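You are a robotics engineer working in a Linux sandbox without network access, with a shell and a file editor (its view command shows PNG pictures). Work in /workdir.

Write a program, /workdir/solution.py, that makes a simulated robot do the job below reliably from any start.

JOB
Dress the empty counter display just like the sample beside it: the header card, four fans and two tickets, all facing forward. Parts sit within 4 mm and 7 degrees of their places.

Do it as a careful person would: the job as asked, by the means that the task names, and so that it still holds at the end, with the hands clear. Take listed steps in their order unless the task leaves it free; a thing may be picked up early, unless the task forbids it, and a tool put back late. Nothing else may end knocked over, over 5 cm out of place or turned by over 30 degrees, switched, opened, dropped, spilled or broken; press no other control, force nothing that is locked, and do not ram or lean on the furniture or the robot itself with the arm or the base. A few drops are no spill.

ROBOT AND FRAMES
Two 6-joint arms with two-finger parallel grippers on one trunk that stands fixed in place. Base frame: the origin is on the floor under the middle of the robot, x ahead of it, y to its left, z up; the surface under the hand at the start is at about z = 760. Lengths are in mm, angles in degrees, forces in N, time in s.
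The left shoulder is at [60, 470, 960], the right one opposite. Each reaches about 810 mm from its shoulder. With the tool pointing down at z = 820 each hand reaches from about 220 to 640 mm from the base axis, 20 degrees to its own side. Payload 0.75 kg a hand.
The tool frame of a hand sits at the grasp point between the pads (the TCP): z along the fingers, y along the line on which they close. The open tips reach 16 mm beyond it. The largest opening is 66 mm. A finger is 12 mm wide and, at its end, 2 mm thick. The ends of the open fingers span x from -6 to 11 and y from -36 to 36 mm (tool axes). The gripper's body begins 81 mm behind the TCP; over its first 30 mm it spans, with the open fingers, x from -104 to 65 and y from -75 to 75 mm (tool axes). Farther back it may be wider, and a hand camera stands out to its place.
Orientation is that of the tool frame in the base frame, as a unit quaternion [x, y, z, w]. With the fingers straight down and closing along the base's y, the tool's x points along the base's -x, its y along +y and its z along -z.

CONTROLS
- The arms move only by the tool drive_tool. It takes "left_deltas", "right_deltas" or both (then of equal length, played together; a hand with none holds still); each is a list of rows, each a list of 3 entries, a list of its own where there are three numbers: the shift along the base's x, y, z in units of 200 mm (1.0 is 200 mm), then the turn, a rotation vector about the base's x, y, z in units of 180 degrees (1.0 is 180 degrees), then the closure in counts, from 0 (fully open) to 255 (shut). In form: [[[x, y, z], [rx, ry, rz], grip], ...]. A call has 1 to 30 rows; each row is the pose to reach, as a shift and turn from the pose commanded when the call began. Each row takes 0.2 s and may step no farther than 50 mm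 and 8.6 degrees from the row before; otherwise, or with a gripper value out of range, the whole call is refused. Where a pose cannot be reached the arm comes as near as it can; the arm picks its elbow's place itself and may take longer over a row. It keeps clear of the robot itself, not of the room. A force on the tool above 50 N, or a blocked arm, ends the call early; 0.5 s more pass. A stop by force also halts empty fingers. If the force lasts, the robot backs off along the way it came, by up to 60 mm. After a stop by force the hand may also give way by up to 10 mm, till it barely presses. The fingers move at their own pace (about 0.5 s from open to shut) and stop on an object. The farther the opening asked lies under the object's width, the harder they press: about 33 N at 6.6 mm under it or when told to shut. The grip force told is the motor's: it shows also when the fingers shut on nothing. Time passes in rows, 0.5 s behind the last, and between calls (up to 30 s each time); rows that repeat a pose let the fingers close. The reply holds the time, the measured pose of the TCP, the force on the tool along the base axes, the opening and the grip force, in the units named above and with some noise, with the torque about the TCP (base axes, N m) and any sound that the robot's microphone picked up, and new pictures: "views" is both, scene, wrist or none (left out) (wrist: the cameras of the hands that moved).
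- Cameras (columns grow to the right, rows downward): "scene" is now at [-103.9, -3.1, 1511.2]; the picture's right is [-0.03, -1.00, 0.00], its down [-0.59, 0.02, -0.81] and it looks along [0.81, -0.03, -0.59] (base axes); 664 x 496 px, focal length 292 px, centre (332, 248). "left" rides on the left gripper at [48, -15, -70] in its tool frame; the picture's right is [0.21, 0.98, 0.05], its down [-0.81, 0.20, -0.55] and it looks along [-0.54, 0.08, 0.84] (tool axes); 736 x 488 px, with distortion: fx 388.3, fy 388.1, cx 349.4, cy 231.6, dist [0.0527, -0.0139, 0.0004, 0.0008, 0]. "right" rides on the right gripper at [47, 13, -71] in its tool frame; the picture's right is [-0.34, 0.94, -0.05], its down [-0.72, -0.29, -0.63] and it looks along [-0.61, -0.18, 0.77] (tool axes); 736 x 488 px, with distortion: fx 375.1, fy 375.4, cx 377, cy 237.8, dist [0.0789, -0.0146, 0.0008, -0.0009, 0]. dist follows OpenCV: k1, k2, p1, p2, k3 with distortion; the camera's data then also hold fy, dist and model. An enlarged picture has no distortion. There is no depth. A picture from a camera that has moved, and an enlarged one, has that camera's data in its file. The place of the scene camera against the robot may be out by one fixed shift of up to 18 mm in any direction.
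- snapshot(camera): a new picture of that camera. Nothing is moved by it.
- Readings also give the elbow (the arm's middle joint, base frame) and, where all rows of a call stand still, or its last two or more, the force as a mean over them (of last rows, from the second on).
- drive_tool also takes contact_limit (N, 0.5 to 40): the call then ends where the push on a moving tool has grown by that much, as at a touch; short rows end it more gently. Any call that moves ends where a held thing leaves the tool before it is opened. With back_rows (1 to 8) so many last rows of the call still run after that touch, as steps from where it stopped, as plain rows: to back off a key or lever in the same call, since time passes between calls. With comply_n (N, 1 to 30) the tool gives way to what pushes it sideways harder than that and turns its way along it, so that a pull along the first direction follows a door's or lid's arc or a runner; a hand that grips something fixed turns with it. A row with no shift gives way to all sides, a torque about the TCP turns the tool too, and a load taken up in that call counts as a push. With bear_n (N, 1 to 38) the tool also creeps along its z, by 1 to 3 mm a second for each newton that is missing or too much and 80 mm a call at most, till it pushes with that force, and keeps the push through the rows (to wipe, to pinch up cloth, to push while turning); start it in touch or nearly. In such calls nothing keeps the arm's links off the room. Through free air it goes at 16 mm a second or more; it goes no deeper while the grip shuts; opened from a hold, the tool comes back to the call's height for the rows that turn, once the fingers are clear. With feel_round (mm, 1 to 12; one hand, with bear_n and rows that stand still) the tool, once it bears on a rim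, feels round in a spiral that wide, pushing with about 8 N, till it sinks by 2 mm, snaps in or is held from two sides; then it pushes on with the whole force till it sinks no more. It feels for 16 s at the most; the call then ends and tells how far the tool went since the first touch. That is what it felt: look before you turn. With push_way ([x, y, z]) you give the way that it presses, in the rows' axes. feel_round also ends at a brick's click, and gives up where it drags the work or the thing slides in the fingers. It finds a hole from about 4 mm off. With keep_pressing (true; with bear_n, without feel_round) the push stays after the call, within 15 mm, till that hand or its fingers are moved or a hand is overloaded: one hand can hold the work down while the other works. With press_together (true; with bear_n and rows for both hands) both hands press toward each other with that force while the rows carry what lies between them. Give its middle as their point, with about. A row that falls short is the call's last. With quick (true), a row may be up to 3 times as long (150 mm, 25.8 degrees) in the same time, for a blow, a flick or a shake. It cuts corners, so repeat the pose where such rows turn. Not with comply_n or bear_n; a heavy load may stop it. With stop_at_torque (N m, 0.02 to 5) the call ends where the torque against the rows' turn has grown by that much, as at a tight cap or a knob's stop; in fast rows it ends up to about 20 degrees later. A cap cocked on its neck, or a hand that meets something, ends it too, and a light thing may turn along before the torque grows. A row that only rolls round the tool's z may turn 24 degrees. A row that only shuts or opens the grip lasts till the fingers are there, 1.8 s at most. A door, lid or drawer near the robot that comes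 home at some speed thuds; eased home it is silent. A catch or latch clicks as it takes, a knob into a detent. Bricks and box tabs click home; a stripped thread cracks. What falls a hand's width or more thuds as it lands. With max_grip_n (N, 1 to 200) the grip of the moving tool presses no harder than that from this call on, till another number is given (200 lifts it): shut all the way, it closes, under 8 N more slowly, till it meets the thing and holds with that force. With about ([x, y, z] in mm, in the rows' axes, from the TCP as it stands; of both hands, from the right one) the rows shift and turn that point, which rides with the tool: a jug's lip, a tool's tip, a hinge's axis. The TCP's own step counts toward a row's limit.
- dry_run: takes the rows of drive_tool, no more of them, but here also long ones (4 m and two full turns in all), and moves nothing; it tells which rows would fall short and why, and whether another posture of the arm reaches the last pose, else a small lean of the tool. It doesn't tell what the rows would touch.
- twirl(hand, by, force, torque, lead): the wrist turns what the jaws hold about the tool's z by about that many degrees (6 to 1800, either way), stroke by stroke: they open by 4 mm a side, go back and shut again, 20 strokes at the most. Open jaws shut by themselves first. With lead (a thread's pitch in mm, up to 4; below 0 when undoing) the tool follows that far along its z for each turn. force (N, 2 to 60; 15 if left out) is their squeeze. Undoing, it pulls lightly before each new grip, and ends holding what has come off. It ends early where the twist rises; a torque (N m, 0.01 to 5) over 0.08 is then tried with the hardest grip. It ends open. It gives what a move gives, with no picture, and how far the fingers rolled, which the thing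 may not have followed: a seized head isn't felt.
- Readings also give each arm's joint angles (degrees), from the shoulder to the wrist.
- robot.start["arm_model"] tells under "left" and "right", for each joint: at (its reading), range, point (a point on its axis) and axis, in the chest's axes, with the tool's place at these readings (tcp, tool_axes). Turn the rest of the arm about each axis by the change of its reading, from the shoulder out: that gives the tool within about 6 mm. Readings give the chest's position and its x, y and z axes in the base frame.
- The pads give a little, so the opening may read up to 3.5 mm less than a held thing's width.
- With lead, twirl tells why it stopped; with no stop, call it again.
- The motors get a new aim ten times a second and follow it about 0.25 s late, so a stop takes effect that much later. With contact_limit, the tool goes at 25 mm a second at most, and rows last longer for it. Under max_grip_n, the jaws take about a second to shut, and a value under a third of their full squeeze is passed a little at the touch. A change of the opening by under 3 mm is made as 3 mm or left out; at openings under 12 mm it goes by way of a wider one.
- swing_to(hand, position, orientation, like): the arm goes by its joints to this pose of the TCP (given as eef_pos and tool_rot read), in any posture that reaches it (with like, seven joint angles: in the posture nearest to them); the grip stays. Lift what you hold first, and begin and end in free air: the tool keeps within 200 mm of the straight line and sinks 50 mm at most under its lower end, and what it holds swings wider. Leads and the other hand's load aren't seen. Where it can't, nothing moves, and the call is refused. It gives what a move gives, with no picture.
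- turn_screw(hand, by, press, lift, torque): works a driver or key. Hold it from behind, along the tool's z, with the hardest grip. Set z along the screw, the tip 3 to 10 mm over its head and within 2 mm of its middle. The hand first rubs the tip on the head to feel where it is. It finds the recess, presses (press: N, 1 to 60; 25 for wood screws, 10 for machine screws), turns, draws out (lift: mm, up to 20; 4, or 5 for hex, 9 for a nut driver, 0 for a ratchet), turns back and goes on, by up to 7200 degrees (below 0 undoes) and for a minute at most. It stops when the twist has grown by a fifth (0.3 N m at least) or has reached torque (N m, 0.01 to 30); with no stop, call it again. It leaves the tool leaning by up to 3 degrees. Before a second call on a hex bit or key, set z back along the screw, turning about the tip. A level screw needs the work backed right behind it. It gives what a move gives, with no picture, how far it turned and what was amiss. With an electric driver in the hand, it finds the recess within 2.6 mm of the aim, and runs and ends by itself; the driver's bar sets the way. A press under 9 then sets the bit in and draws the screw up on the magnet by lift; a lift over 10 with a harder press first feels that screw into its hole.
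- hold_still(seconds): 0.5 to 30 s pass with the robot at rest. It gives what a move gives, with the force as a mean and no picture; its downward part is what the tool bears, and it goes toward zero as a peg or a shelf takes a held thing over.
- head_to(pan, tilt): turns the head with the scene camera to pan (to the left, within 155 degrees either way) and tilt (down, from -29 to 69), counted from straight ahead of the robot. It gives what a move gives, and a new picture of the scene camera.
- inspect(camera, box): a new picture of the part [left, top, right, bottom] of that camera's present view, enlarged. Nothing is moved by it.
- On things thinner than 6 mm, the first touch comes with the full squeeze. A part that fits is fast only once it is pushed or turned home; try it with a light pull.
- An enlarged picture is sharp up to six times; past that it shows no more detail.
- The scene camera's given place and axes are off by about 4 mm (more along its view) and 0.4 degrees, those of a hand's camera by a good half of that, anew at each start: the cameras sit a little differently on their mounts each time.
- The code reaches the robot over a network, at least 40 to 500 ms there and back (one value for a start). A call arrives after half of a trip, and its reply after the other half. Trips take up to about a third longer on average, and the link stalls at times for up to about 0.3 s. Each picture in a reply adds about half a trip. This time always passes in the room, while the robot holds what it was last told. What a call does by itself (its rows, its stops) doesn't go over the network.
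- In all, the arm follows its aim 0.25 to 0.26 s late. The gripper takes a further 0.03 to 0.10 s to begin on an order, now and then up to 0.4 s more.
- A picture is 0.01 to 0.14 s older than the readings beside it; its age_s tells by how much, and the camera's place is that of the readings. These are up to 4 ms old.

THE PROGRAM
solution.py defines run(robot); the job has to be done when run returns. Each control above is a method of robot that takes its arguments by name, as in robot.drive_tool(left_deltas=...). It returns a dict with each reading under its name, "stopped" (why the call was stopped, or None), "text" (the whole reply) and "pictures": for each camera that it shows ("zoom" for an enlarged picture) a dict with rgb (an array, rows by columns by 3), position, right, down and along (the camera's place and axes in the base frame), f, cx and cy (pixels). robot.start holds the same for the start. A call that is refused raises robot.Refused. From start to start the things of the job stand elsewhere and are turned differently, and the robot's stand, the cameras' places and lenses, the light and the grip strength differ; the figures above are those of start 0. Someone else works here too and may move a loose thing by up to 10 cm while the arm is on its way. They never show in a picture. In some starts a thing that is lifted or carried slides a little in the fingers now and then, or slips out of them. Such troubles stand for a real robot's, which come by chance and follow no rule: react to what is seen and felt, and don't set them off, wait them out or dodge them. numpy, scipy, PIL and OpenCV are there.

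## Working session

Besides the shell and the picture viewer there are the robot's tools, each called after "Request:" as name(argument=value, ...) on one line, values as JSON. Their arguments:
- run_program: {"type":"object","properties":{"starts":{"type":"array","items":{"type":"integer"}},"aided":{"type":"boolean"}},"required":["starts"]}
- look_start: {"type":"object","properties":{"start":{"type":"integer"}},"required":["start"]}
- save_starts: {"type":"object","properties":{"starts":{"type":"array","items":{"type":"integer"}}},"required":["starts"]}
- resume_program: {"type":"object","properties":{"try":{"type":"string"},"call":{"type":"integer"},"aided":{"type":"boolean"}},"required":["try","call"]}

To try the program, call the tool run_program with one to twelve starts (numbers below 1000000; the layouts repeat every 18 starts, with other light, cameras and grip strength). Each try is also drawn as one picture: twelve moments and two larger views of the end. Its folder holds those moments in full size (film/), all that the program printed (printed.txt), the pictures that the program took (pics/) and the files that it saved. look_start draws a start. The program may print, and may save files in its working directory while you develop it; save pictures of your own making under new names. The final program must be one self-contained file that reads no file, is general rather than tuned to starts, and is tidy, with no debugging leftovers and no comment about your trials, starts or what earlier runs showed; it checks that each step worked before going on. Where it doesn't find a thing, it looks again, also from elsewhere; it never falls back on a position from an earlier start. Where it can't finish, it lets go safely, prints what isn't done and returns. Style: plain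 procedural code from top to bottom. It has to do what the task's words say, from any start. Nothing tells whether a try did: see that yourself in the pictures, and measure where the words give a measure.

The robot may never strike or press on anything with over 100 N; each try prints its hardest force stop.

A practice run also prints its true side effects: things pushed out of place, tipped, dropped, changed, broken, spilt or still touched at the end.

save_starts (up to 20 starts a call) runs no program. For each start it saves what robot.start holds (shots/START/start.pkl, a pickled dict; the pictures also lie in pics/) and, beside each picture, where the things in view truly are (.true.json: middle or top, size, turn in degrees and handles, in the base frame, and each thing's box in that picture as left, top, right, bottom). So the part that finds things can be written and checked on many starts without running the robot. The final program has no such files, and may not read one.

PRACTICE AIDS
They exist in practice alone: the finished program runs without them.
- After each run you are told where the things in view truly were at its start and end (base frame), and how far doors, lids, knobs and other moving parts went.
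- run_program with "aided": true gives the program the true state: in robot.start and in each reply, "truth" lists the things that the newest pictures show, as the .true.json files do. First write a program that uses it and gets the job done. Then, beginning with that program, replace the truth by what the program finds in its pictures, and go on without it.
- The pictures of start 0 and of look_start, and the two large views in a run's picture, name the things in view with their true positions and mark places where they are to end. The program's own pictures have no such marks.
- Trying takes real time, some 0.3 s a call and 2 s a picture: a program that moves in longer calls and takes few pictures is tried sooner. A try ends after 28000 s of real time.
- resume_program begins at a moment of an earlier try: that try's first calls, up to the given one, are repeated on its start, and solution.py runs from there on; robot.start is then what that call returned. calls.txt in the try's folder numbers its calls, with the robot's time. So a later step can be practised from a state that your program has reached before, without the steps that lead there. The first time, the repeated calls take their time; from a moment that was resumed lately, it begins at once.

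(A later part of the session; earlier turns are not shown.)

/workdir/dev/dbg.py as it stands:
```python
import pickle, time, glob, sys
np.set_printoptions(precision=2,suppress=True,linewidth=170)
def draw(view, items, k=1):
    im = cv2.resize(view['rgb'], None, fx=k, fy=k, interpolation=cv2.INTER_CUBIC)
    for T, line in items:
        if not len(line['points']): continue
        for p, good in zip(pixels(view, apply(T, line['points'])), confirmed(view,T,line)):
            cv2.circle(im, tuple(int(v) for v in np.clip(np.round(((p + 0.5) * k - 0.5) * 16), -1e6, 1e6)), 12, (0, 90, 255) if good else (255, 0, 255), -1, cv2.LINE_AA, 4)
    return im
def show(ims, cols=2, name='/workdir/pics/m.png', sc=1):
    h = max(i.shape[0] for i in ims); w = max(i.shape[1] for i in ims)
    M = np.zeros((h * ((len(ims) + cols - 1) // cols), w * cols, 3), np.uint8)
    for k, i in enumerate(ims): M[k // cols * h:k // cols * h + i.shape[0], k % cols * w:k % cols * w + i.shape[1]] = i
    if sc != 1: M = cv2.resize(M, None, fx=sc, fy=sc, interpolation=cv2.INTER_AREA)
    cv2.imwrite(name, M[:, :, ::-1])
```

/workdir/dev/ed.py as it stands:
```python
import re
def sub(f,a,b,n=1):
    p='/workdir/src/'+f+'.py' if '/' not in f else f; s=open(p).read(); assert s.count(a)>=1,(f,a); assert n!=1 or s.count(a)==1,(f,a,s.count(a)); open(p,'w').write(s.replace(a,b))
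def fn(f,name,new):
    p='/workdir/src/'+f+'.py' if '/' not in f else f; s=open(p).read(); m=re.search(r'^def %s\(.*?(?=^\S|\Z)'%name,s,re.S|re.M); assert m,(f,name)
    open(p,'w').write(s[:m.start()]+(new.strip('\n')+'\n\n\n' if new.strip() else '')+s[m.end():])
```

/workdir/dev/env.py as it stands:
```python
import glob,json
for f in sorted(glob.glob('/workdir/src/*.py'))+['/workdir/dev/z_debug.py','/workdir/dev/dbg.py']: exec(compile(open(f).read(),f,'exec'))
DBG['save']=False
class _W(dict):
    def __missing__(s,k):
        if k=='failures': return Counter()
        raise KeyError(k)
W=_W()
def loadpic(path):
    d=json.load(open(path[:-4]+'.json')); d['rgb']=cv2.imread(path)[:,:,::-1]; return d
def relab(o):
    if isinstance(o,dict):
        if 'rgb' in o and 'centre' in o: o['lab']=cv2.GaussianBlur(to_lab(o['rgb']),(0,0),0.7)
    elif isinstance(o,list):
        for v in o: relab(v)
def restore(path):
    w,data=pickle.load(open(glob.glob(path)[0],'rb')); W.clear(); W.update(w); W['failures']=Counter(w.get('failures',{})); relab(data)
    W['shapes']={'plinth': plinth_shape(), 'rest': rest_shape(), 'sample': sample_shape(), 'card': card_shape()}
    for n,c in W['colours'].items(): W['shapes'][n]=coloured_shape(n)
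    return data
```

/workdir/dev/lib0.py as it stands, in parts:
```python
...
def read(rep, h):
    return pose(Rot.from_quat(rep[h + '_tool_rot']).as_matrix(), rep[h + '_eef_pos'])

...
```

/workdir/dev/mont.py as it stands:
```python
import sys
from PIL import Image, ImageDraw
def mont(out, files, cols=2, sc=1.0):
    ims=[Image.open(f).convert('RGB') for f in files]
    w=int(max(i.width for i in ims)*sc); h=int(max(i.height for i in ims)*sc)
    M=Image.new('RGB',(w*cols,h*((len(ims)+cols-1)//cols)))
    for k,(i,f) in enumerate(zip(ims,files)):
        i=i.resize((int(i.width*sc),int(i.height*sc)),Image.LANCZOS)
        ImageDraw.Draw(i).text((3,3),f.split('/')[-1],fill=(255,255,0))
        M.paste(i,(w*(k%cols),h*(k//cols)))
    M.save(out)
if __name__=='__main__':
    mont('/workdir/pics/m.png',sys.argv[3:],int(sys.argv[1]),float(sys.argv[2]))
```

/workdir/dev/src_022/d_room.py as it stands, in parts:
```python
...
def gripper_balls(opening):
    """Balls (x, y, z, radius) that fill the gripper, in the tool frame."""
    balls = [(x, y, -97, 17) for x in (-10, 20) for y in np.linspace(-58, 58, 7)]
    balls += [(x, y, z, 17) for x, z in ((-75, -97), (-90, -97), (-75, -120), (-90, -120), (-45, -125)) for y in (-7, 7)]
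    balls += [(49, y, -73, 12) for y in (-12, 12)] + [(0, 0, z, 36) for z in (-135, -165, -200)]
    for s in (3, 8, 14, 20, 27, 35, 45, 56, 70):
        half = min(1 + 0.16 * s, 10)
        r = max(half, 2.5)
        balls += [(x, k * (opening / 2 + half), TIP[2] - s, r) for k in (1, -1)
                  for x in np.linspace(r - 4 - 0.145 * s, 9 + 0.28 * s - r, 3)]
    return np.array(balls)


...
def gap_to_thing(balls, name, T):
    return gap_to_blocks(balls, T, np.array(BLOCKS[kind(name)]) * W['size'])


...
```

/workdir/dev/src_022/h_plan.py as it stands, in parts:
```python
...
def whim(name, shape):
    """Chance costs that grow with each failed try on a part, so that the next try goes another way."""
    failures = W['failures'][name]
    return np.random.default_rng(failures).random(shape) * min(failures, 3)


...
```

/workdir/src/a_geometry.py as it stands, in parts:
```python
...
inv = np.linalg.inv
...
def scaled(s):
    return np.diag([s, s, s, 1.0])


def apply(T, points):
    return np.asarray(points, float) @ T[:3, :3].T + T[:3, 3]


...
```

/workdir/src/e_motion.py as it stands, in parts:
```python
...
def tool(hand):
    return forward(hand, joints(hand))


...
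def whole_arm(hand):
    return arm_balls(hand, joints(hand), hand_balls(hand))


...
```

Request:
run_program(starts=[113,116,118,120,121,123])

```text
start 113: the program ran to its end; ended at 998 s after 495 calls; force stops 0; side effects: none; picture: runs/024_start113/film.png
truly, at the start (base frame, mm): display plinth middle [587.0, 196.0, 784.0], turned -72.0 degrees; header card middle [629.0, -92.0, 886.0], turned -80.0 degrees; display fan middle [437.0, 12.0, 789.0], turned -87.0 degrees; display fan middle [464.0, 254.0, 789.0], turned -83.0 degrees; display fan middle [453.0, -187.0, 789.0], turned -84.0 degrees; display fan middle [440.0, 462.0, 789.0], turned -81.0 degrees; shelf ticket middle [564.0, -152.0, 795.0], turned -80.0 degrees; shelf ticket middle [547.0, -59.0, 795.0], turned -80.0 degrees; card rest middle [591.0, -99.0, 781.0], turned -80.0 degrees
truly, at the end (base frame, mm): display plinth middle [588.0, 196.0, 784.0], turned -72.0 degrees; header card middle [625.0, 207.0, 888.0], turned -72.0 degrees; display fan middle [555.0, 284.0, 859.0], turned -72.0 degrees; display fan middle [576.0, 225.0, 859.0], turned -72.0 degrees; display fan middle [594.0, 165.0, 859.0], turned -72.0 degrees; display fan middle [613.0, 105.0, 859.0], turned -71.0 degrees; shelf ticket middle [534.0, 244.0, 796.0], turned -72.0 degrees; shelf ticket middle [573.0, 125.0, 796.0], turned -72.0 degrees; carton flap middle [451.0, 738.0, 984.0], turned to 125.0 degrees (shut 0.0, open 150.0); carton flap middle [508.0, 809.0, 984.0], turned to 125.0 degrees (shut 0.0, open 150.0)
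truly, parts that move: carton flap turns from 0 (shut) to 150 (open) degrees: 125 at the start, 125 to 125 on the way, 125 at the end; carton flap turns from 0 (shut) to 150 (open) degrees: 125 at the start, 125 to 125 on the way, 125 at the end; carton flap turns from 0 (shut) to 150 (open) degrees: 125 at the start, 125 to 125 on the way, 125 at the end; carton flap turns from 0 (shut) to 150 (open) degrees: 125 at the start, 125 to 125 on the way, 125 at the end
Setback: the left hand is held up.
The display is dressed.

start 116: the program ran to its end; ended at 1077 s after 558 calls; force stops 0; side effects: none; picture: runs/024_start116/film.png
truly, at the start (base frame, mm): display plinth middle [560.0, 140.0, 778.0], turned -93.0 degrees; header card middle [671.0, -199.0, 892.0], turned -89.0 degrees; display fan middle [429.0, 421.0, 783.0], turned -107.0 degrees; display fan middle [426.0, 208.0, 783.0], turned -93.0 degrees; display fan middle [476.0, -229.0, 783.0], turned -82.0 degrees; display fan middle [435.0, -12.0, 783.0], turned -93.0 degrees; shelf ticket middle [588.0, -254.0, 789.0], turned -89.0 degrees; shelf ticket middle [586.0, -147.0, 789.0], turned -89.0 degrees; card rest middle [627.0, -199.0, 774.0], turned -89.0 degrees
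truly, at the end (base frame, mm): display plinth middle [542.0, 110.0, 778.0], turned -97.0 degrees; header card middle [589.0, 104.0, 894.0], turned -97.0 degrees; display fan middle [551.0, 215.0, 862.0], turned -97.0 degrees; display fan middle [543.0, 145.0, 862.0], turned -97.0 degrees; display fan middle [534.0, 75.0, 862.0], turned -97.0 degrees; display fan middle [526.0, 5.0, 862.0], turned -97.0 degrees; shelf ticket middle [509.0, 184.0, 791.0], turned -97.0 degrees; shelf ticket middle [494.0, 45.0, 791.0], turned -96.0 degrees; carton flap middle [459.0, 783.0, 975.0], turned to 125.0 degrees (shut 0.0, open 150.0); carton flap middle [537.0, 695.0, 975.0], turned to 125.0 degrees (shut 0.0, open 150.0)
truly, parts that move: carton flap turns from 0 (shut) to 150 (open) degrees: 125 at the start, 125 to 125 on the way, 125 at the end; carton flap turns from 0 (shut) to 150 (open) degrees: 125 at the start, 125 to 125 on the way, 125 at the end; carton flap turns from 0 (shut) to 150 (open) degrees: 125 at the start, 125 to 125 on the way, 125 at the end; carton flap turns from 0 (shut) to 150 (open) degrees: 125 at the start, 125 to 125 on the way, 125 at the end
Setback: the left hand missed the fan 2.
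Setback: the left hand missed the fan 2.
Setback: the left hand missed the fan 2.
Setback: stopped in row 8 (right hand): the held thing left the tool; the commanded pose is now the measured one.
The display is dressed.

start 118: the program ran to its end; ended at 914 s after 461 calls; force stops 0; side effects: none; picture: runs/024_start118/film.png
truly, at the start (base frame, mm): display plinth middle [514.0, 160.0, 778.0], turned -88.0 degrees; header card middle [556.0, -133.0, 886.0], turned -80.0 degrees; display fan middle [400.0, 88.0, 783.0], turned -99.0 degrees; display fan middle [310.0, 285.0, 783.0], turned -86.0 degrees; display fan middle [340.0, -107.0, 783.0], turned 95.0 degrees; display fan middle [324.0, 511.0, 783.0], turned 122.0 degrees; shelf ticket middle [486.0, -196.0, 789.0], turned -80.0 degrees; shelf ticket middle [469.0, -97.0, 789.0], turned -80.0 degrees; card rest middle [516.0, -140.0, 775.0], turned -80.0 degrees
truly, at the end (base frame, mm): display plinth middle [514.0, 160.0, 778.0], turned -88.0 degrees; header card middle [559.0, 163.0, 888.0], turned -88.0 degrees; display fan middle [506.0, 260.0, 857.0], turned -88.0 degrees; display fan middle [509.0, 193.0, 857.0], turned -88.0 degrees; display fan middle [513.0, 127.0, 857.0], turned -88.0 degrees; display fan middle [515.0, 60.0, 857.0], turned -88.0 degrees; shelf ticket middle [473.0, 226.0, 791.0], turned -88.0 degrees; shelf ticket middle [479.0, 92.0, 791.0], turned -88.0 degrees; carton flap middle [368.0, 747.0, 976.0], turned to 125.0 degrees (shut 0.0, open 150.0); carton flap middle [421.0, 871.0, 976.0], turned to 125.0 degrees (shut 0.0, open 150.0); fan carton middle [416.0, 767.0, 852.0], turned 113.0 degrees
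truly, parts that move: carton flap turns from 0 (shut) to 150 (open) degrees: 125 at the start, 125 to 125 on the way, 125 at the end; carton flap turns from 0 (shut) to 150 (open) degrees: 125 at the start, 125 to 125 on the way, 125 at the end; carton flap turns from 0 (shut) to 150 (open) degrees: 125 at the start, 125 to 125 on the way, 125 at the end; carton flap turns from 0 (shut) to 150 (open) degrees: 125 at the start, 125 to 125 on the way, 125 at the end
The display is dressed.

start 120: the program ran to its end; ended at 832 s after 491 calls; force stops 0; side effects: none; picture: runs/024_start120/film.png
truly, at the start (base frame, mm): display plinth middle [524.0, -4.0, 786.0], turned -104.0 degrees; header card middle [520.0, -302.0, 891.0], turned -88.0 degrees; display fan middle [310.0, -281.0, 791.0], turned 70.0 degrees; display fan middle [390.0, 138.0, 791.0], turned 81.0 degrees; display fan middle [367.0, -94.0, 791.0], turned -113.0 degrees; display fan middle [448.0, 364.0, 791.0], turned -125.0 degrees; shelf ticket middle [445.0, -353.0, 797.0], turned -88.0 degrees; shelf ticket middle [442.0, -256.0, 797.0], turned -88.0 degrees; card rest middle [481.0, -303.0, 783.0], turned -88.0 degrees
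truly, at the end (base frame, mm): display plinth middle [526.0, -5.0, 786.0], turned -104.0 degrees; header card middle [567.0, -16.0, 893.0], turned -104.0 degrees; display fan middle [546.0, 90.0, 863.0], turned -105.0 degrees; display fan middle [531.0, 27.0, 863.0], turned -104.0 degrees; display fan middle [514.0, -35.0, 863.0], turned -103.0 degrees; display fan middle [500.0, -97.0, 863.0], turned -104.0 degrees; shelf ticket middle [506.0, 67.0, 799.0], turned -104.0 degrees; shelf ticket middle [475.0, -58.0, 799.0], turned -103.0 degrees; carton flap middle [497.0, 581.0, 986.0], turned to 125.0 degrees (shut 0.0, open 150.0); carton flap middle [571.0, 697.0, 986.0], turned to 125.0 degrees (shut 0.0, open 150.0)
truly, parts that move: carton flap turns from 0 (shut) to 150 (open) degrees: 125 at the start, 125 to 125 on the way, 125 at the end; carton flap turns from 0 (shut) to 150 (open) degrees: 125 at the start, 125 to 125 on the way, 125 at the end; carton flap turns from 0 (shut) to 150 (open) degrees: 125 at the start, 125 to 125 on the way, 125 at the end; carton flap turns from 0 (shut) to 150 (open) degrees: 125 at the start, 125 to 125 on the way, 125 at the end
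Setback: stopped in row 8 (right hand): the held thing left the tool; the commanded pose is now the measured one.
The display is dressed.

start 121: the program ran to its end; ended at 1101 s after 600 calls; force stops 0; side effects: none; picture: runs/024_start121/film.png
truly, at the start (base frame, mm): display plinth middle [563.0, -16.0, 779.0], turned -94.0 degrees; header card middle [569.0, -307.0, 887.0], turned -85.0 degrees; display fan middle [427.0, 123.0, 784.0], turned -69.0 degrees; display fan middle [433.0, 343.0, 784.0], turned 106.0 degrees; display fan middle [351.0, -305.0, 784.0], turned 93.0 degrees; display fan middle [393.0, -92.0, 784.0], turned -92.0 degrees; shelf ticket middle [495.0, -365.0, 790.0], turned -85.0 degrees; shelf ticket middle [485.0, -265.0, 790.0], turned -85.0 degrees; card rest middle [528.0, -311.0, 776.0], turned -85.0 degrees
truly, at the end (base frame, mm): display plinth middle [563.0, -15.0, 779.0], turned -94.0 degrees; header card middle [607.0, -19.0, 889.0], turned -94.0 degrees; display fan middle [566.0, 84.0, 858.0], turned -95.0 degrees; display fan middle [561.0, 18.0, 858.0], turned -94.0 degrees; display fan middle [558.0, -48.0, 858.0], turned -93.0 degrees; display fan middle [554.0, -115.0, 858.0], turned -94.0 degrees; shelf ticket middle [529.0, 53.0, 792.0], turned -93.0 degrees; shelf ticket middle [520.0, -80.0, 792.0], turned -94.0 degrees; carton flap middle [573.0, 666.0, 978.0], turned to 125.0 degrees (shut 0.0, open 150.0)
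truly, parts that move: carton flap turns from 0 (shut) to 150 (open) degrees: 125 at the start, 125 to 125 on the way, 125 at the end; carton flap turns from 0 (shut) to 150 (open) degrees: 125 at the start, 125 to 125 on the way, 125 at the end; carton flap turns from 0 (shut) to 150 (open) degrees: 125 at the start, 125 to 125 on the way, 125 at the end; carton flap turns from 0 (shut) to 150 (open) degrees: 125 at the start, 125 to 125 on the way, 125 at the end
The display is dressed.

start 123: the program ran to its end; ended at 877 s after 510 calls; force stops 0; side effects: none; picture: runs/024_start123/film.png
truly, at the start (base frame, mm): display plinth middle [535.0, 99.0, 778.0], turned -94.0 degrees; header card middle [550.0, -239.0, 891.0], turned -89.0 degrees; display fan middle [344.0, -264.0, 783.0], turned -103.0 degrees; display fan middle [375.0, 431.0, 783.0], turned -93.0 degrees; display fan middle [374.0, 218.0, 783.0], turned -82.0 degrees; display fan middle [354.0, 7.0, 783.0], turned -92.0 degrees; shelf ticket middle [469.0, -293.0, 789.0], turned -89.0 degrees; shelf ticket middle [467.0, -188.0, 789.0], turned -89.0 degrees; card rest middle [508.0, -240.0, 775.0], turned -89.0 degrees
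truly, at the end (base frame, mm): display plinth middle [535.0, 98.0, 778.0], turned -93.0 degrees; header card middle [581.0, 96.0, 893.0], turned -93.0 degrees; display fan middle [538.0, 202.0, 861.0], turned -93.0 degrees; display fan middle [533.0, 133.0, 861.0], turned -93.0 degrees; display fan middle [530.0, 63.0, 861.0], turned -93.0 degrees; display fan middle [525.0, -5.0, 861.0], turned -93.0 degrees; shelf ticket middle [500.0, 169.0, 792.0], turned -94.0 degrees; shelf ticket middle [491.0, 31.0, 792.0], turned -93.0 degrees; carton flap middle [550.0, 660.0, 976.0], turned to 125.0 degrees (shut 0.0, open 150.0)
truly, parts that move: carton flap turns from 0 (shut) to 150 (open) degrees: 125 at the start, 125 to 125 on the way, 125 at the end; carton flap turns from 0 (shut) to 150 (open) degrees: 125 at the start, 125 to 125 on the way, 125 at the end; carton flap turns from 0 (shut) to 150 (open) degrees: 125 at the start, 125 to 125 on the way, 125 at the end; carton flap turns from 0 (shut) to 150 (open) degrees: 125 at the start, 125 to 125 on the way, 125 at the end
Setback: stopped in row 8 (left hand): the held thing left the tool; the commanded pose is now the measured one.
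Setback: the card is not where it was.
The display is dressed.
```

```bash
cd /workdir && cat > dev/sb <<'E'
#!/bin/bash
# sb run_start [lines before] [lines after]: the log round each setback
/workdir/dev/lg $1 'near|track|viewpoint|access|meeting' | grep -B${2:-5} -A${3:-0} -E 'SETBACK|MISSING|Traceback' | cut -c1-170
E
chmod +x dev/sb; for s in 113 116 120 123; do echo == $s; dev/sb 024_start$s 6 1; done
```

```text
== 113
 661 #86 STOCK {'f3': ((1.7), (0.8)), 'f4': ((2.3), (1.6)), 't1': ((1.3), (0.6)), 't2': ((0.7), (0.4))}
 661 #86 PICK fan 2 5.7 left A60/-50v -12
 671 #86 fit l/f2 0.70(414) | f2 0.69
 671 #87 before [16.16 -22.34 -29.84 0.62 1.32 0.08]
 674 #87 fit l/f2 0.70(510) | f2 0.62
 674 #88 before [-1.05 -1.69 0.29 0.12 0.68 0.28]
 679 #88 SETBACK the left hand is held up
 689 #88 fit | ph 0.87 f3 0.78 f4 0.81 t1 1.00 t2 0.97
== 116
 652 #90 fit l/f2 0.66(447) | f2 0.52
 652 #91 before [10.7 -3.37 -9.52 0.28 1.65 -0.15]
 654 #91 fit l/f2 0.72(381) | f2 0.64
 654 #92 before [-0.54 -0.13 0.11 0.52 0.3 0.76]
 658 #92 at [1.05 2.33 -3.35 -0.5 -0.23 -0.52]
 660 #92 shut 33.1 25.8
 660 #92 SETBACK the left hand missed the fan 2
 670 #92 fit | ph 0.83 f3 0.79 f4 0.84 t1 1.00 t2 1.00
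--
 680 #96 fit l/f2 0.67(451) | f2 0.57
 680 #97 before [13.61 -3.65 -8.78 0.57 1.31 -0.06]
 682 #97 fit l/f2 0.78(330) | f2 0.77
 682 #98 before [-0.19 -0.85 1.52 0.69 0.12 0.53]
 687 #98 at [1.32 2.31 -3. -0.56 0.03 -0.55]
 688 #98 shut 31.4 25.8
 688 #98 SETBACK the left hand missed the fan 2
 698 #98 fit | ph 0.84 f3 0.77 f4 0.83 t1 0.96 t2 1.00
--
 708 #102 fit l/f2 0.63(458) | f2 0.50
 708 #103 before [11.46 -3.65 -10.92 0.5 0.84 -0.06]
 710 #103 fit l/f2 0.73(380) | f2 0.70
 710 #104 before [-0.25 -1.29 1.76 0.36 0.43 0.7 ]
 715 #104 at [1.83 2.29 -2.57 -0.37 0.02 -0.82]
 716 #104 shut 32.8 25.8
 716 #104 SETBACK the left hand missed the fan 2
 727 #104 fit | ph 0.83 f3 0.78 f4 0.83 t1 1.00 t2 1.00
--
 809 #118 before [-7.15 -15.11 0.77 0.03 -0.25 0.8 ]
 811 #118 fit r/cd 0.74(137) r/rt 0.97(203) | cd 0.49 rt 0.95
 811 #119 before [-0.9 -0.3 1.71 0.22 -0.15 0.17]
 815 #119 at [0.67 0.36 -0.13 -0.21 -0.08 0.19]
 816 #119 shut 3.4 4.3
 819 #119 STOP stopped in row 8 (right hand): the held thing left the tool; the commanded pose is now the measured one []
 819 #119 SETBACK stopped in row 8 (right hand): the held thing left the tool; the commanded pose is now the measured one
 829 #119 fit | ph 0.87 f2 0.77 f3 0.76 f4 0.83 t1 0.86 t2 0.87
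 829 #120 fit s/rt 0.69(556) s/cd 0.15(979) | rt 0.68 cd 0.09
 829 #121 MISSING ['card']
 829 #121 fit s/cd 0.34(1267) | cd 0.12
== 120
 478 #69 before [-1.6 2.16 -5.82 0.16 0.44 -0.46]
 480 #69 fit r/f3 0.91(357) | f3 0.90
 480 #70 before [-0.17 0.03 1.11 -0.03 -0.09 0.33]
 482 #70 at [0.83 -0.83 -0.18 0.11 0.16 0.07]
 483 #70 shut 22.8 23.4
 486 #70 STOP stopped in row 8 (right hand): the held thing left the tool; the commanded pose is now the measured one []
 486 #70 SETBACK stopped in row 8 (right hand): the held thing left the tool; the commanded pose is now the measured one
 496 #70 fit | ph 0.81 f1 0.88 cd 0.99 t1 0.64 t2 1.00
 496 #71 fit s/rt 0.72(869) | rt 0.71
 496 #72 fit s/f2 0.89(360) | f2 0.79
 496 #73 fit s/f3 0.43(443) | f3 0.29
 496 #74 MISSING ['fan 3']
 496 #74 fit s/f3 0.45(444) | f3 0.29
== 123
 417 #60 before [14.17 -2.52 -11.88 1.47 0.42 0.19]
 419 #60 fit l/f2 0.73(425) | f2 0.72
 419 #61 before [-0.05 -1.26 1.28 0.59 0.38 0.21]
 423 #61 at [3.62 3.61 -3.9 -0.88 0.14 0.16]
 424 #61 shut 24.9 25.3
 427 #61 STOP stopped in row 8 (left hand): the held thing left the tool; the commanded pose is now the measured one []
 427 #61 SETBACK stopped in row 8 (left hand): the held thing left the tool; the commanded pose is now the measured one
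 436 #61 fit | ph 0.90 f3 0.83 t1 0.96 t2 1.00
 436 #62 fit s/rt 0.82(605) s/cd 0.98(1069) | rt 0.81 cd 0.98
 436 #63 fit s/f1 0.83(487) | f1 0.71
 436 #64 fit s/f2 0.42(442) | f2 0.23
 436 #65 MISSING ['fan 2']
 436 #65 fit s/f2 0.51(408) | f2 0.31
--
 534 #82 hold right card 3.4 [-1.52 -0.11 -0.65 -0.03 -0.37 -0.07]
 547 #82 fit l/cd 0.89(471) | cd 0.62
 547 #83 before [-3.08 20.84 2.13 0.9 -0.03 1.79]
 551 #83 fit l/cd 0.85(332) | cd 0.50
 551 #84 before [2.28 -3.27 -1.91 0.33 0.19 -0.22]
 555 #84 fit l/cd 0.83(384) | cd 0.20
 555 #85 SETBACK the card is not where it was
 574 #85 fit | ph 0.90 f2 0.81 f3 0.83 t1 0.97 t2 1.00
```

View /workdir/runs/024_start116/film.png

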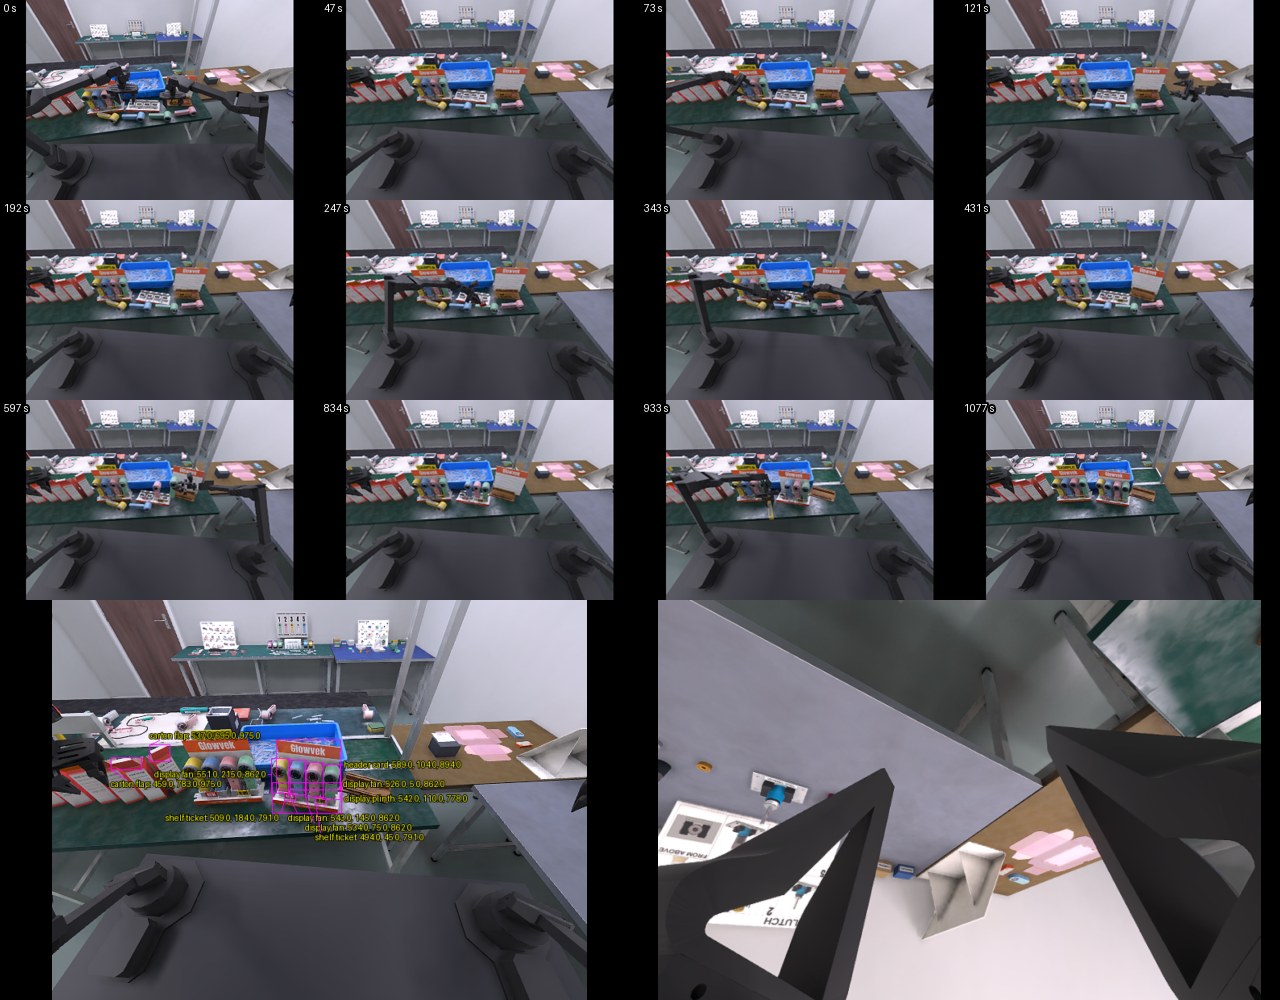

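```bash
cd /workdir && for s in 113 116 123; do dev/lg 024_start$s | grep -E 'PICK fan| at ' | cut -c1-70 | grep -A1 PICK | grep -v '^--' | paste - -; done; python3 dev/mont.py 3 0.85 runs/024_start116/fit091_0.jpg runs/024_start116/fit097_0.jpg runs/024_start116/fit092_0.jpg runs/024_start113/fit087_0.jpg runs/024_start123/fit060_0.jpg runs/024_start123/fit064_0.jpg
```

```text
 433 #58 PICK fan 4 1.1 left A80/-30v 0	 452 #60 at [0.11 0.74 0.12 -0.14 0.18 -0.06]
 514 #69 PICK fan 3 5.2 right A60/0v 0	 530 #71 at [1.13 0.04 -0.18 -0.04 -0.03 -0.21]
 661 #86 PICK fan 2 5.7 left A60/-50v -12	 689 #92 PICK fan 2 5.5 left A60/-50v -12
 708 #94 at [3.32 3.25 -4.9 -0.42 -0.19 -1.07]	 879 #114 PICK fan 1 6.9 right A100/-10v -12
 895 #116 at [-0.53 -0.22 -0.54 0.16 0.03 -0.23]	
 422 #62 PICK fan 3 3.4 right A80/20v 0	 440 #63 at [0.48 0.27 -1.37 -0. -0.1 -0.35]
 537 #76 PICK fan 4 5.2 left A60/20v -12	 556 #78 at [-0.3 0.38 0.16 0.01 -0.08 0.07]
 642 #90 PICK fan 2 3.2 left A80/-40v -12	 658 #92 at [1.05 2.33 -3.35 -0.5 -0.23 -0.52]
 670 #96 PICK fan 2 3.4 left A80/-40v -12	 687 #98 at [1.32 2.31 -3. -0.56 0.03 -0.55]
 698 #102 PICK fan 2 3.3 left A80/-40v -12	 715 #104 at [1.83 2.29 -2.57 -0.37 0.02 -0.82]
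 727 #108 PICK fan 2 3.9 left A80/-40v 0	 744 #110 at [3.1 2.09 -4.83 -0.39 -0.25 0.26]
 907 #133 PICK fan 1 7.1 left A80/-40v 0	 923 #135 at [4.83 3.31 -2.76 -0.75 0.61 0.16]
 336 #48 PICK fan 3 1.1 left A80/-30v 0	 351 #50 at [0.14 0.24 0.56 0.09 -0.06 0.25]
 408 #59 PICK fan 2 0.6 left A80/-40v 0	 423 #61 at [3.62 3.61 -3.9 -0.88 0.14 0.16]
 436 #68 PICK fan 2 1.1 left A80/-40v 0	 456 #70 at [3.27 3.6 -3.67 -0.74 0.05 0.2 ]
 687 #104 PICK fan 4 4.3 left A60/20v 0	 699 #106 at [0.76 -0.45 -0.32 0.28 0.18 -0.07]
 778 #117 PICK fan 1 4.3 right A80/40^ 0	 790 #119 at [0.13 -0.07 -0.64 -0.04 0.11 0.01]
```

View /workdir/pics/m.png

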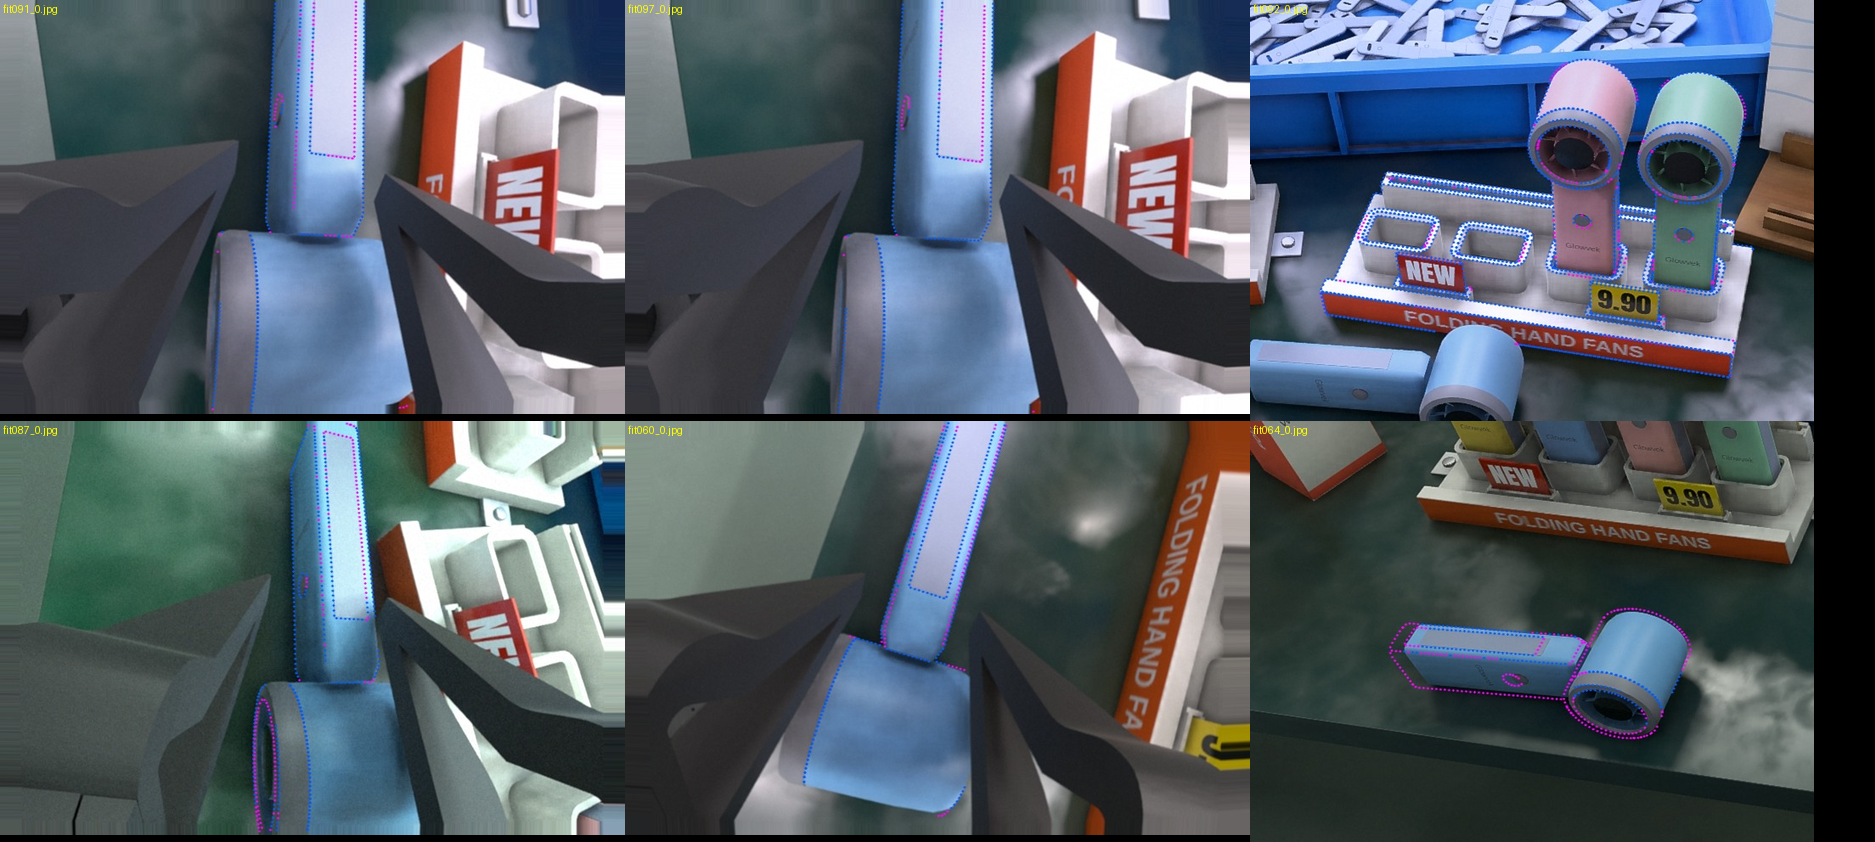

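```bash
cd /workdir && awk '$1>=419 && $1<=427' runs/024_start123/trace.txt | sed 's/  */ /g' | cut -c1-220; awk '$1>=654 && $1<=660' runs/024_start116/trace.txt | sed 's/  */ /g' | cut -c1-220; awk '$1>=674 && $1<=680' runs/024_start113/trace.txt | sed 's/  */ /g' | cut -c1-220; cd dev; cat > /tmp/b.py <<'E'
exec(open('env.py').read())
for f in ['024_start116/k092','024_start116/k098','024_start113/k088']:
    restore('../runs/'+f+'_setback.pkl'); r=W['reading']
    print(r['left_joint angles'],r['left_ft_force'],r['left_wrist_torque'],tool('left')[:3,3], W['size'])
    T=tool('left'); print('  F,M in tool',T[:3,:3].T@r['left_ft_force'],T[:3,:3].T@r['left_wrist_torque'],'head in tool',apply(inv(T)@W['frames']['fan 2']@scaled(W['size']),[0,0,145]))
    b=whole_arm('left'); print('  ',{n:round(float(gap_to_thing(b,n,F)),1) for n,F in W['frames'].items()},(b[:,2]-b[:,3]).min()-W['level'])
E
python3 /tmp/b.py; grep -n ' 42[2-5]\.' ../runs/024_start123/calls.txt
```

```text
419 l step [-0.64 2.48 0.49 1.46 -3.43 -2.88] miss [ 0.07 -0.39 0.18 0.09 -0.43 -0.07] mm [-0.96 0.32 -1.04] lead [-0.01 -0.42 0.05 0.15 0.02 0.02]
421 l step [ 3.49 3.6 2.72 4.51 -6.85 -3.07] miss [ 0.1 0.91 0.09 -0.51 -0.3 -0.32] mm [ 3.63 -0.73 5.79] lead [ 0.03 -0.75 0.16 0.2 -0.2 -0.01]
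422 l step [ 0.1 0.91 0.09 -0.51 -0.3 -0.32] miss [-0.03 0.89 -0.02 -0.63 -0.15 -0.29] mm [3.53 0.17 5.39] lead [ 0.09 0.02 0.22 -0.06 -0.34 -0.17]
423 l step [-0.03 0.89 -0.02 -0.63 -0.15 -0.29] miss [-0.07 0.8 0.05 -0.63 -0.23 -0.34] mm [3.63 0.47 5.19] lead [ 0.08 0.78 0.21 -0.37 -0.42 -0.32]
654 l step [ 0.45 1.39 -0.51 -0.41 -2.49 0.09] miss [ 0.07 -0.38 0.54 0.09 -0.55 -0.27] mm [-0.28 -0.69 -0.43] lead [ 0.02 -0.32 -0.16 -0.03 0. 0.19]
656 l step [ 2.43 1.23 4.65 2. -6.55 -2.42] miss [ 0.22 0.59 -0.15 -0.47 0.18 0.52] mm [ 1.23 -2.09 4.41] lead [ 0.06 -0.65 0.17 0.01 -0.27 0.06]
657 l step [ 0.22 0.59 -0.15 -0.47 0.18 0.52] miss [ 0.11 0.37 0.11 -0.31 -0.12 0.33] mm [ 1.33 -1.39 3.81] lead [ 0.19 -0.15 0.08 -0.22 -0.18 0.32]
658 l step [ 0.11 0.37 0.11 -0.31 -0.12 0.33] miss [ 0.05 0.42 0.05 -0.23 0.04 0.36] mm [ 1.53 -1.39 3.61] lead [ 0.26 0.17 0.14 -0.38 -0.24 0.49]
674 l step [ 2.93 4.13 -2.77 1.34 -4.06 1.16] miss [ 0.21 -0.26 0.01 -0.02 -0.27 -0.05] mm [-1.78 -0.42 -1.4 ] lead [-0.1 -0.28 -0.06 -0.06 0.09 -0.01]
676 l step [ 2.92 -0.25 6.05 1.38 -6.71 -1.9 ] miss [-0.77 1.51 -0.01 -0.44 0.49 1.32] mm [ 8. 2.12 11.27] lead [ 0.02 -0.5 -0.06 -0.07 -0.04 -0.03]
677 l step [-0.77 1.51 -0.01 -0.44 0.49 1.32] miss [-0.83 1.21 0.43 -0.16 -0.16 0.82] mm [ 7.2 2.52 10.97] lead [-0.44 0.48 -0.06 -0.29 0.2 0.54]
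679 l step [-0.83 1.21 0.43 -0.16 -0.16 0.82] miss [-0.83 1.13 0.3 -0.44 -0.1 0.77] mm [ 7.4 3.32 10.37] lead [-0.94 1.45 0.2 -0.37 0.12 0.95]
[49.2, 45.4, 0.0, 81.7, -33.3, 76.1, -32.4] [-2.7, 0.1, 13.5] [-0.4, -0.25, -0.13] [426.33 203.07 787.05] 1.0763061175004633
  F,M in tool [  7.92  -0.27 -11.25] [-0.29 -0.37 -0.13] head in tool [-50.22   7.82 -33.31]
   {'plinth': 46.4, 'sample': 112.1, 'fan 1': 101.9, 'fan 2': -1.7, 'fan 3': 47.6, 'fan 4': 95.3, 'card': 290.7, 'rest': 214.9, 'ticket 1': 57.7, 'ticket 2': 73.8} 16.478997878582504
[49.9, 45.6, 0.0, 81.3, -33.5, 76.5, -33.7] [-1.2, 1.1, 16.2] [-0.66, 0.21, -0.16] [424.64 198.23 788.06] 1.0763061175004633
  F,M in tool [ 10.47   1.29 -12.4 ] [ 0.03 -0.71  0.08] head in tool [-50.91   8.17 -33.24]
   {'plinth': 48.6, 'sample': 117.8, 'fan 1': 106.4, 'fan 2': -1.8, 'fan 3': 46.7, 'fan 4': 90.9, 'card': 289.3, 'rest': 217.6, 'ticket 1': 60.0, 'ticket 2': 74.4} 17.84700739954053
[42.0, 50.1, 0.0, 74.8, -39.9, 86.7, -30.2] [7.1, 9.2, 25.1] [-3.48, 0.61, 0.57] [471.39 271.08 800.2 ] 0.9549870652007756
  F,M in tool [23.35 11.38 -9.5 ] [ 1.25 -3.33 -0.42] head in tool [-56.47   2.77 -47.09]
   {'plinth': 12.7, 'sample': 78.8, 'fan 1': 15.6, 'fan 2': -0.5, 'fan 3': 40.4, 'fan 4': 86.6, 'card': 205.3, 'rest': 144.4, 'ticket 1': 31.4, 'ticket 2': 73.2} 18.165743337193476
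226:226 423.1 s drive_tool
227:227 424.3 s drive_tool
```

```bash
cd /workdir && python3 - <<'E'
exec(open('/workdir/dev/ed.py').read())
sub('d_room',"    for s in (3, 8,","    balls += [(x, k * (opening / 2 + 12), -64, 14) for x in (-22, 20) for k in (1, -1)]\n    for s in (3, 8,")
sub('h_plan',"random(shape) * min(failures, 3)","random(shape) * 2 * min(failures, 3)")
E
dev/lg 024_start116 | grep -A22 "MISSING" | cut -c1-130; dev/lg 024_start120 | grep -A9 "MISSING" | cut -c1-130;  python3 dev/mont.py 3 0.85 runs/024_start116/fit120_0.jpg runs/024_start116/fit122_0.jpg runs/024_start120/fit073_0.jpg runs/024_start123/fit082_0.jpg runs/024_start123/fit083_0.jpg runs/024_start123/fit084_0.jpg
```

```text
 829 #121 MISSING ['card']
 829 #121 near card 0.09
 829 #121 fit s/cd 0.34(1267) | cd 0.12
 829 #122 find card 0.41 [660.41 -205.24 764.7 ] 1.079
 829 #122 near card 0.62
 829 #122 fit s/cd 0.99(1092) | cd 0.97
 829 #123 near fan 1 0.61
 829 #123 fit s/f1 0.84(414) | f1 0.82
 829 #124 STOCK {'f2': ((1.1), (0.8)), 'f3': ((3.5), (1.4)), 'f4': ((2.7), (1.3)), 't1': ((1.1), (1.7)), 't2': ((0.9), (0.3))}
 829 #124 access plinth [1.55 1.07 0.16]
 829 #124 access rest [0.03]
 829 #124 PICK card 3.0 right 98,212/-90v 0
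 844 #124 fit r/cd 0.96(526) | cd 0.94
 844 #125 before [5. 19.51 1.8 -0.16 1.11 1.25]
 847 #125 fit r/cd 0.95(462) | cd 0.93
 847 #126 before [1.32 -0.05 0.87 -0.34 0.15 0.42]
 851 #126 at [0.42 -0.05 -0.44 -0.01 0.19 0.13]
 852 #126 shut 3.4 4.3
 855 #126 track [0. 0. 0.] 140 [0. 0. -0.]
 855 #126 fit r/cd 0.96(186) s/cd 0.99(1267) | cd 0.97
 855 #127 hold right card 3.4 [-0.33 -0.67 2.16 0.02 0.34 0.08]
 862 #127 viewpoint 5.8 [0.69 0.31 -0.66] 370.0 -156.0
 867 #127 track [0. -1.53 0. ] 218 [0. 0. -0.]
 496 #74 MISSING ['fan 3']
 496 #74 near fan 3 0.23
 496 #74 fit s/f3 0.45(444) | f3 0.29
 496 #75 find fan 3 0.67 [401.81 -11.88 785.7 ] 0.977
 496 #75 near fan 3 0.4
 496 #75 fit s/f3 0.83(424) | f3 0.67
 496 #76 near fan 4 0.55
 496 #76 fit s/f4 0.85(342) | f4 0.82
 496 #77 STOCK {'f1': ((1.1), (0.9)), 'cd': ((1.9), (0.5)), 't1': ((0.3), (1.3)), 't2': ((0.9), (0.8))}
 496 #77 access plinth [0.87 1.76 0. ]
```

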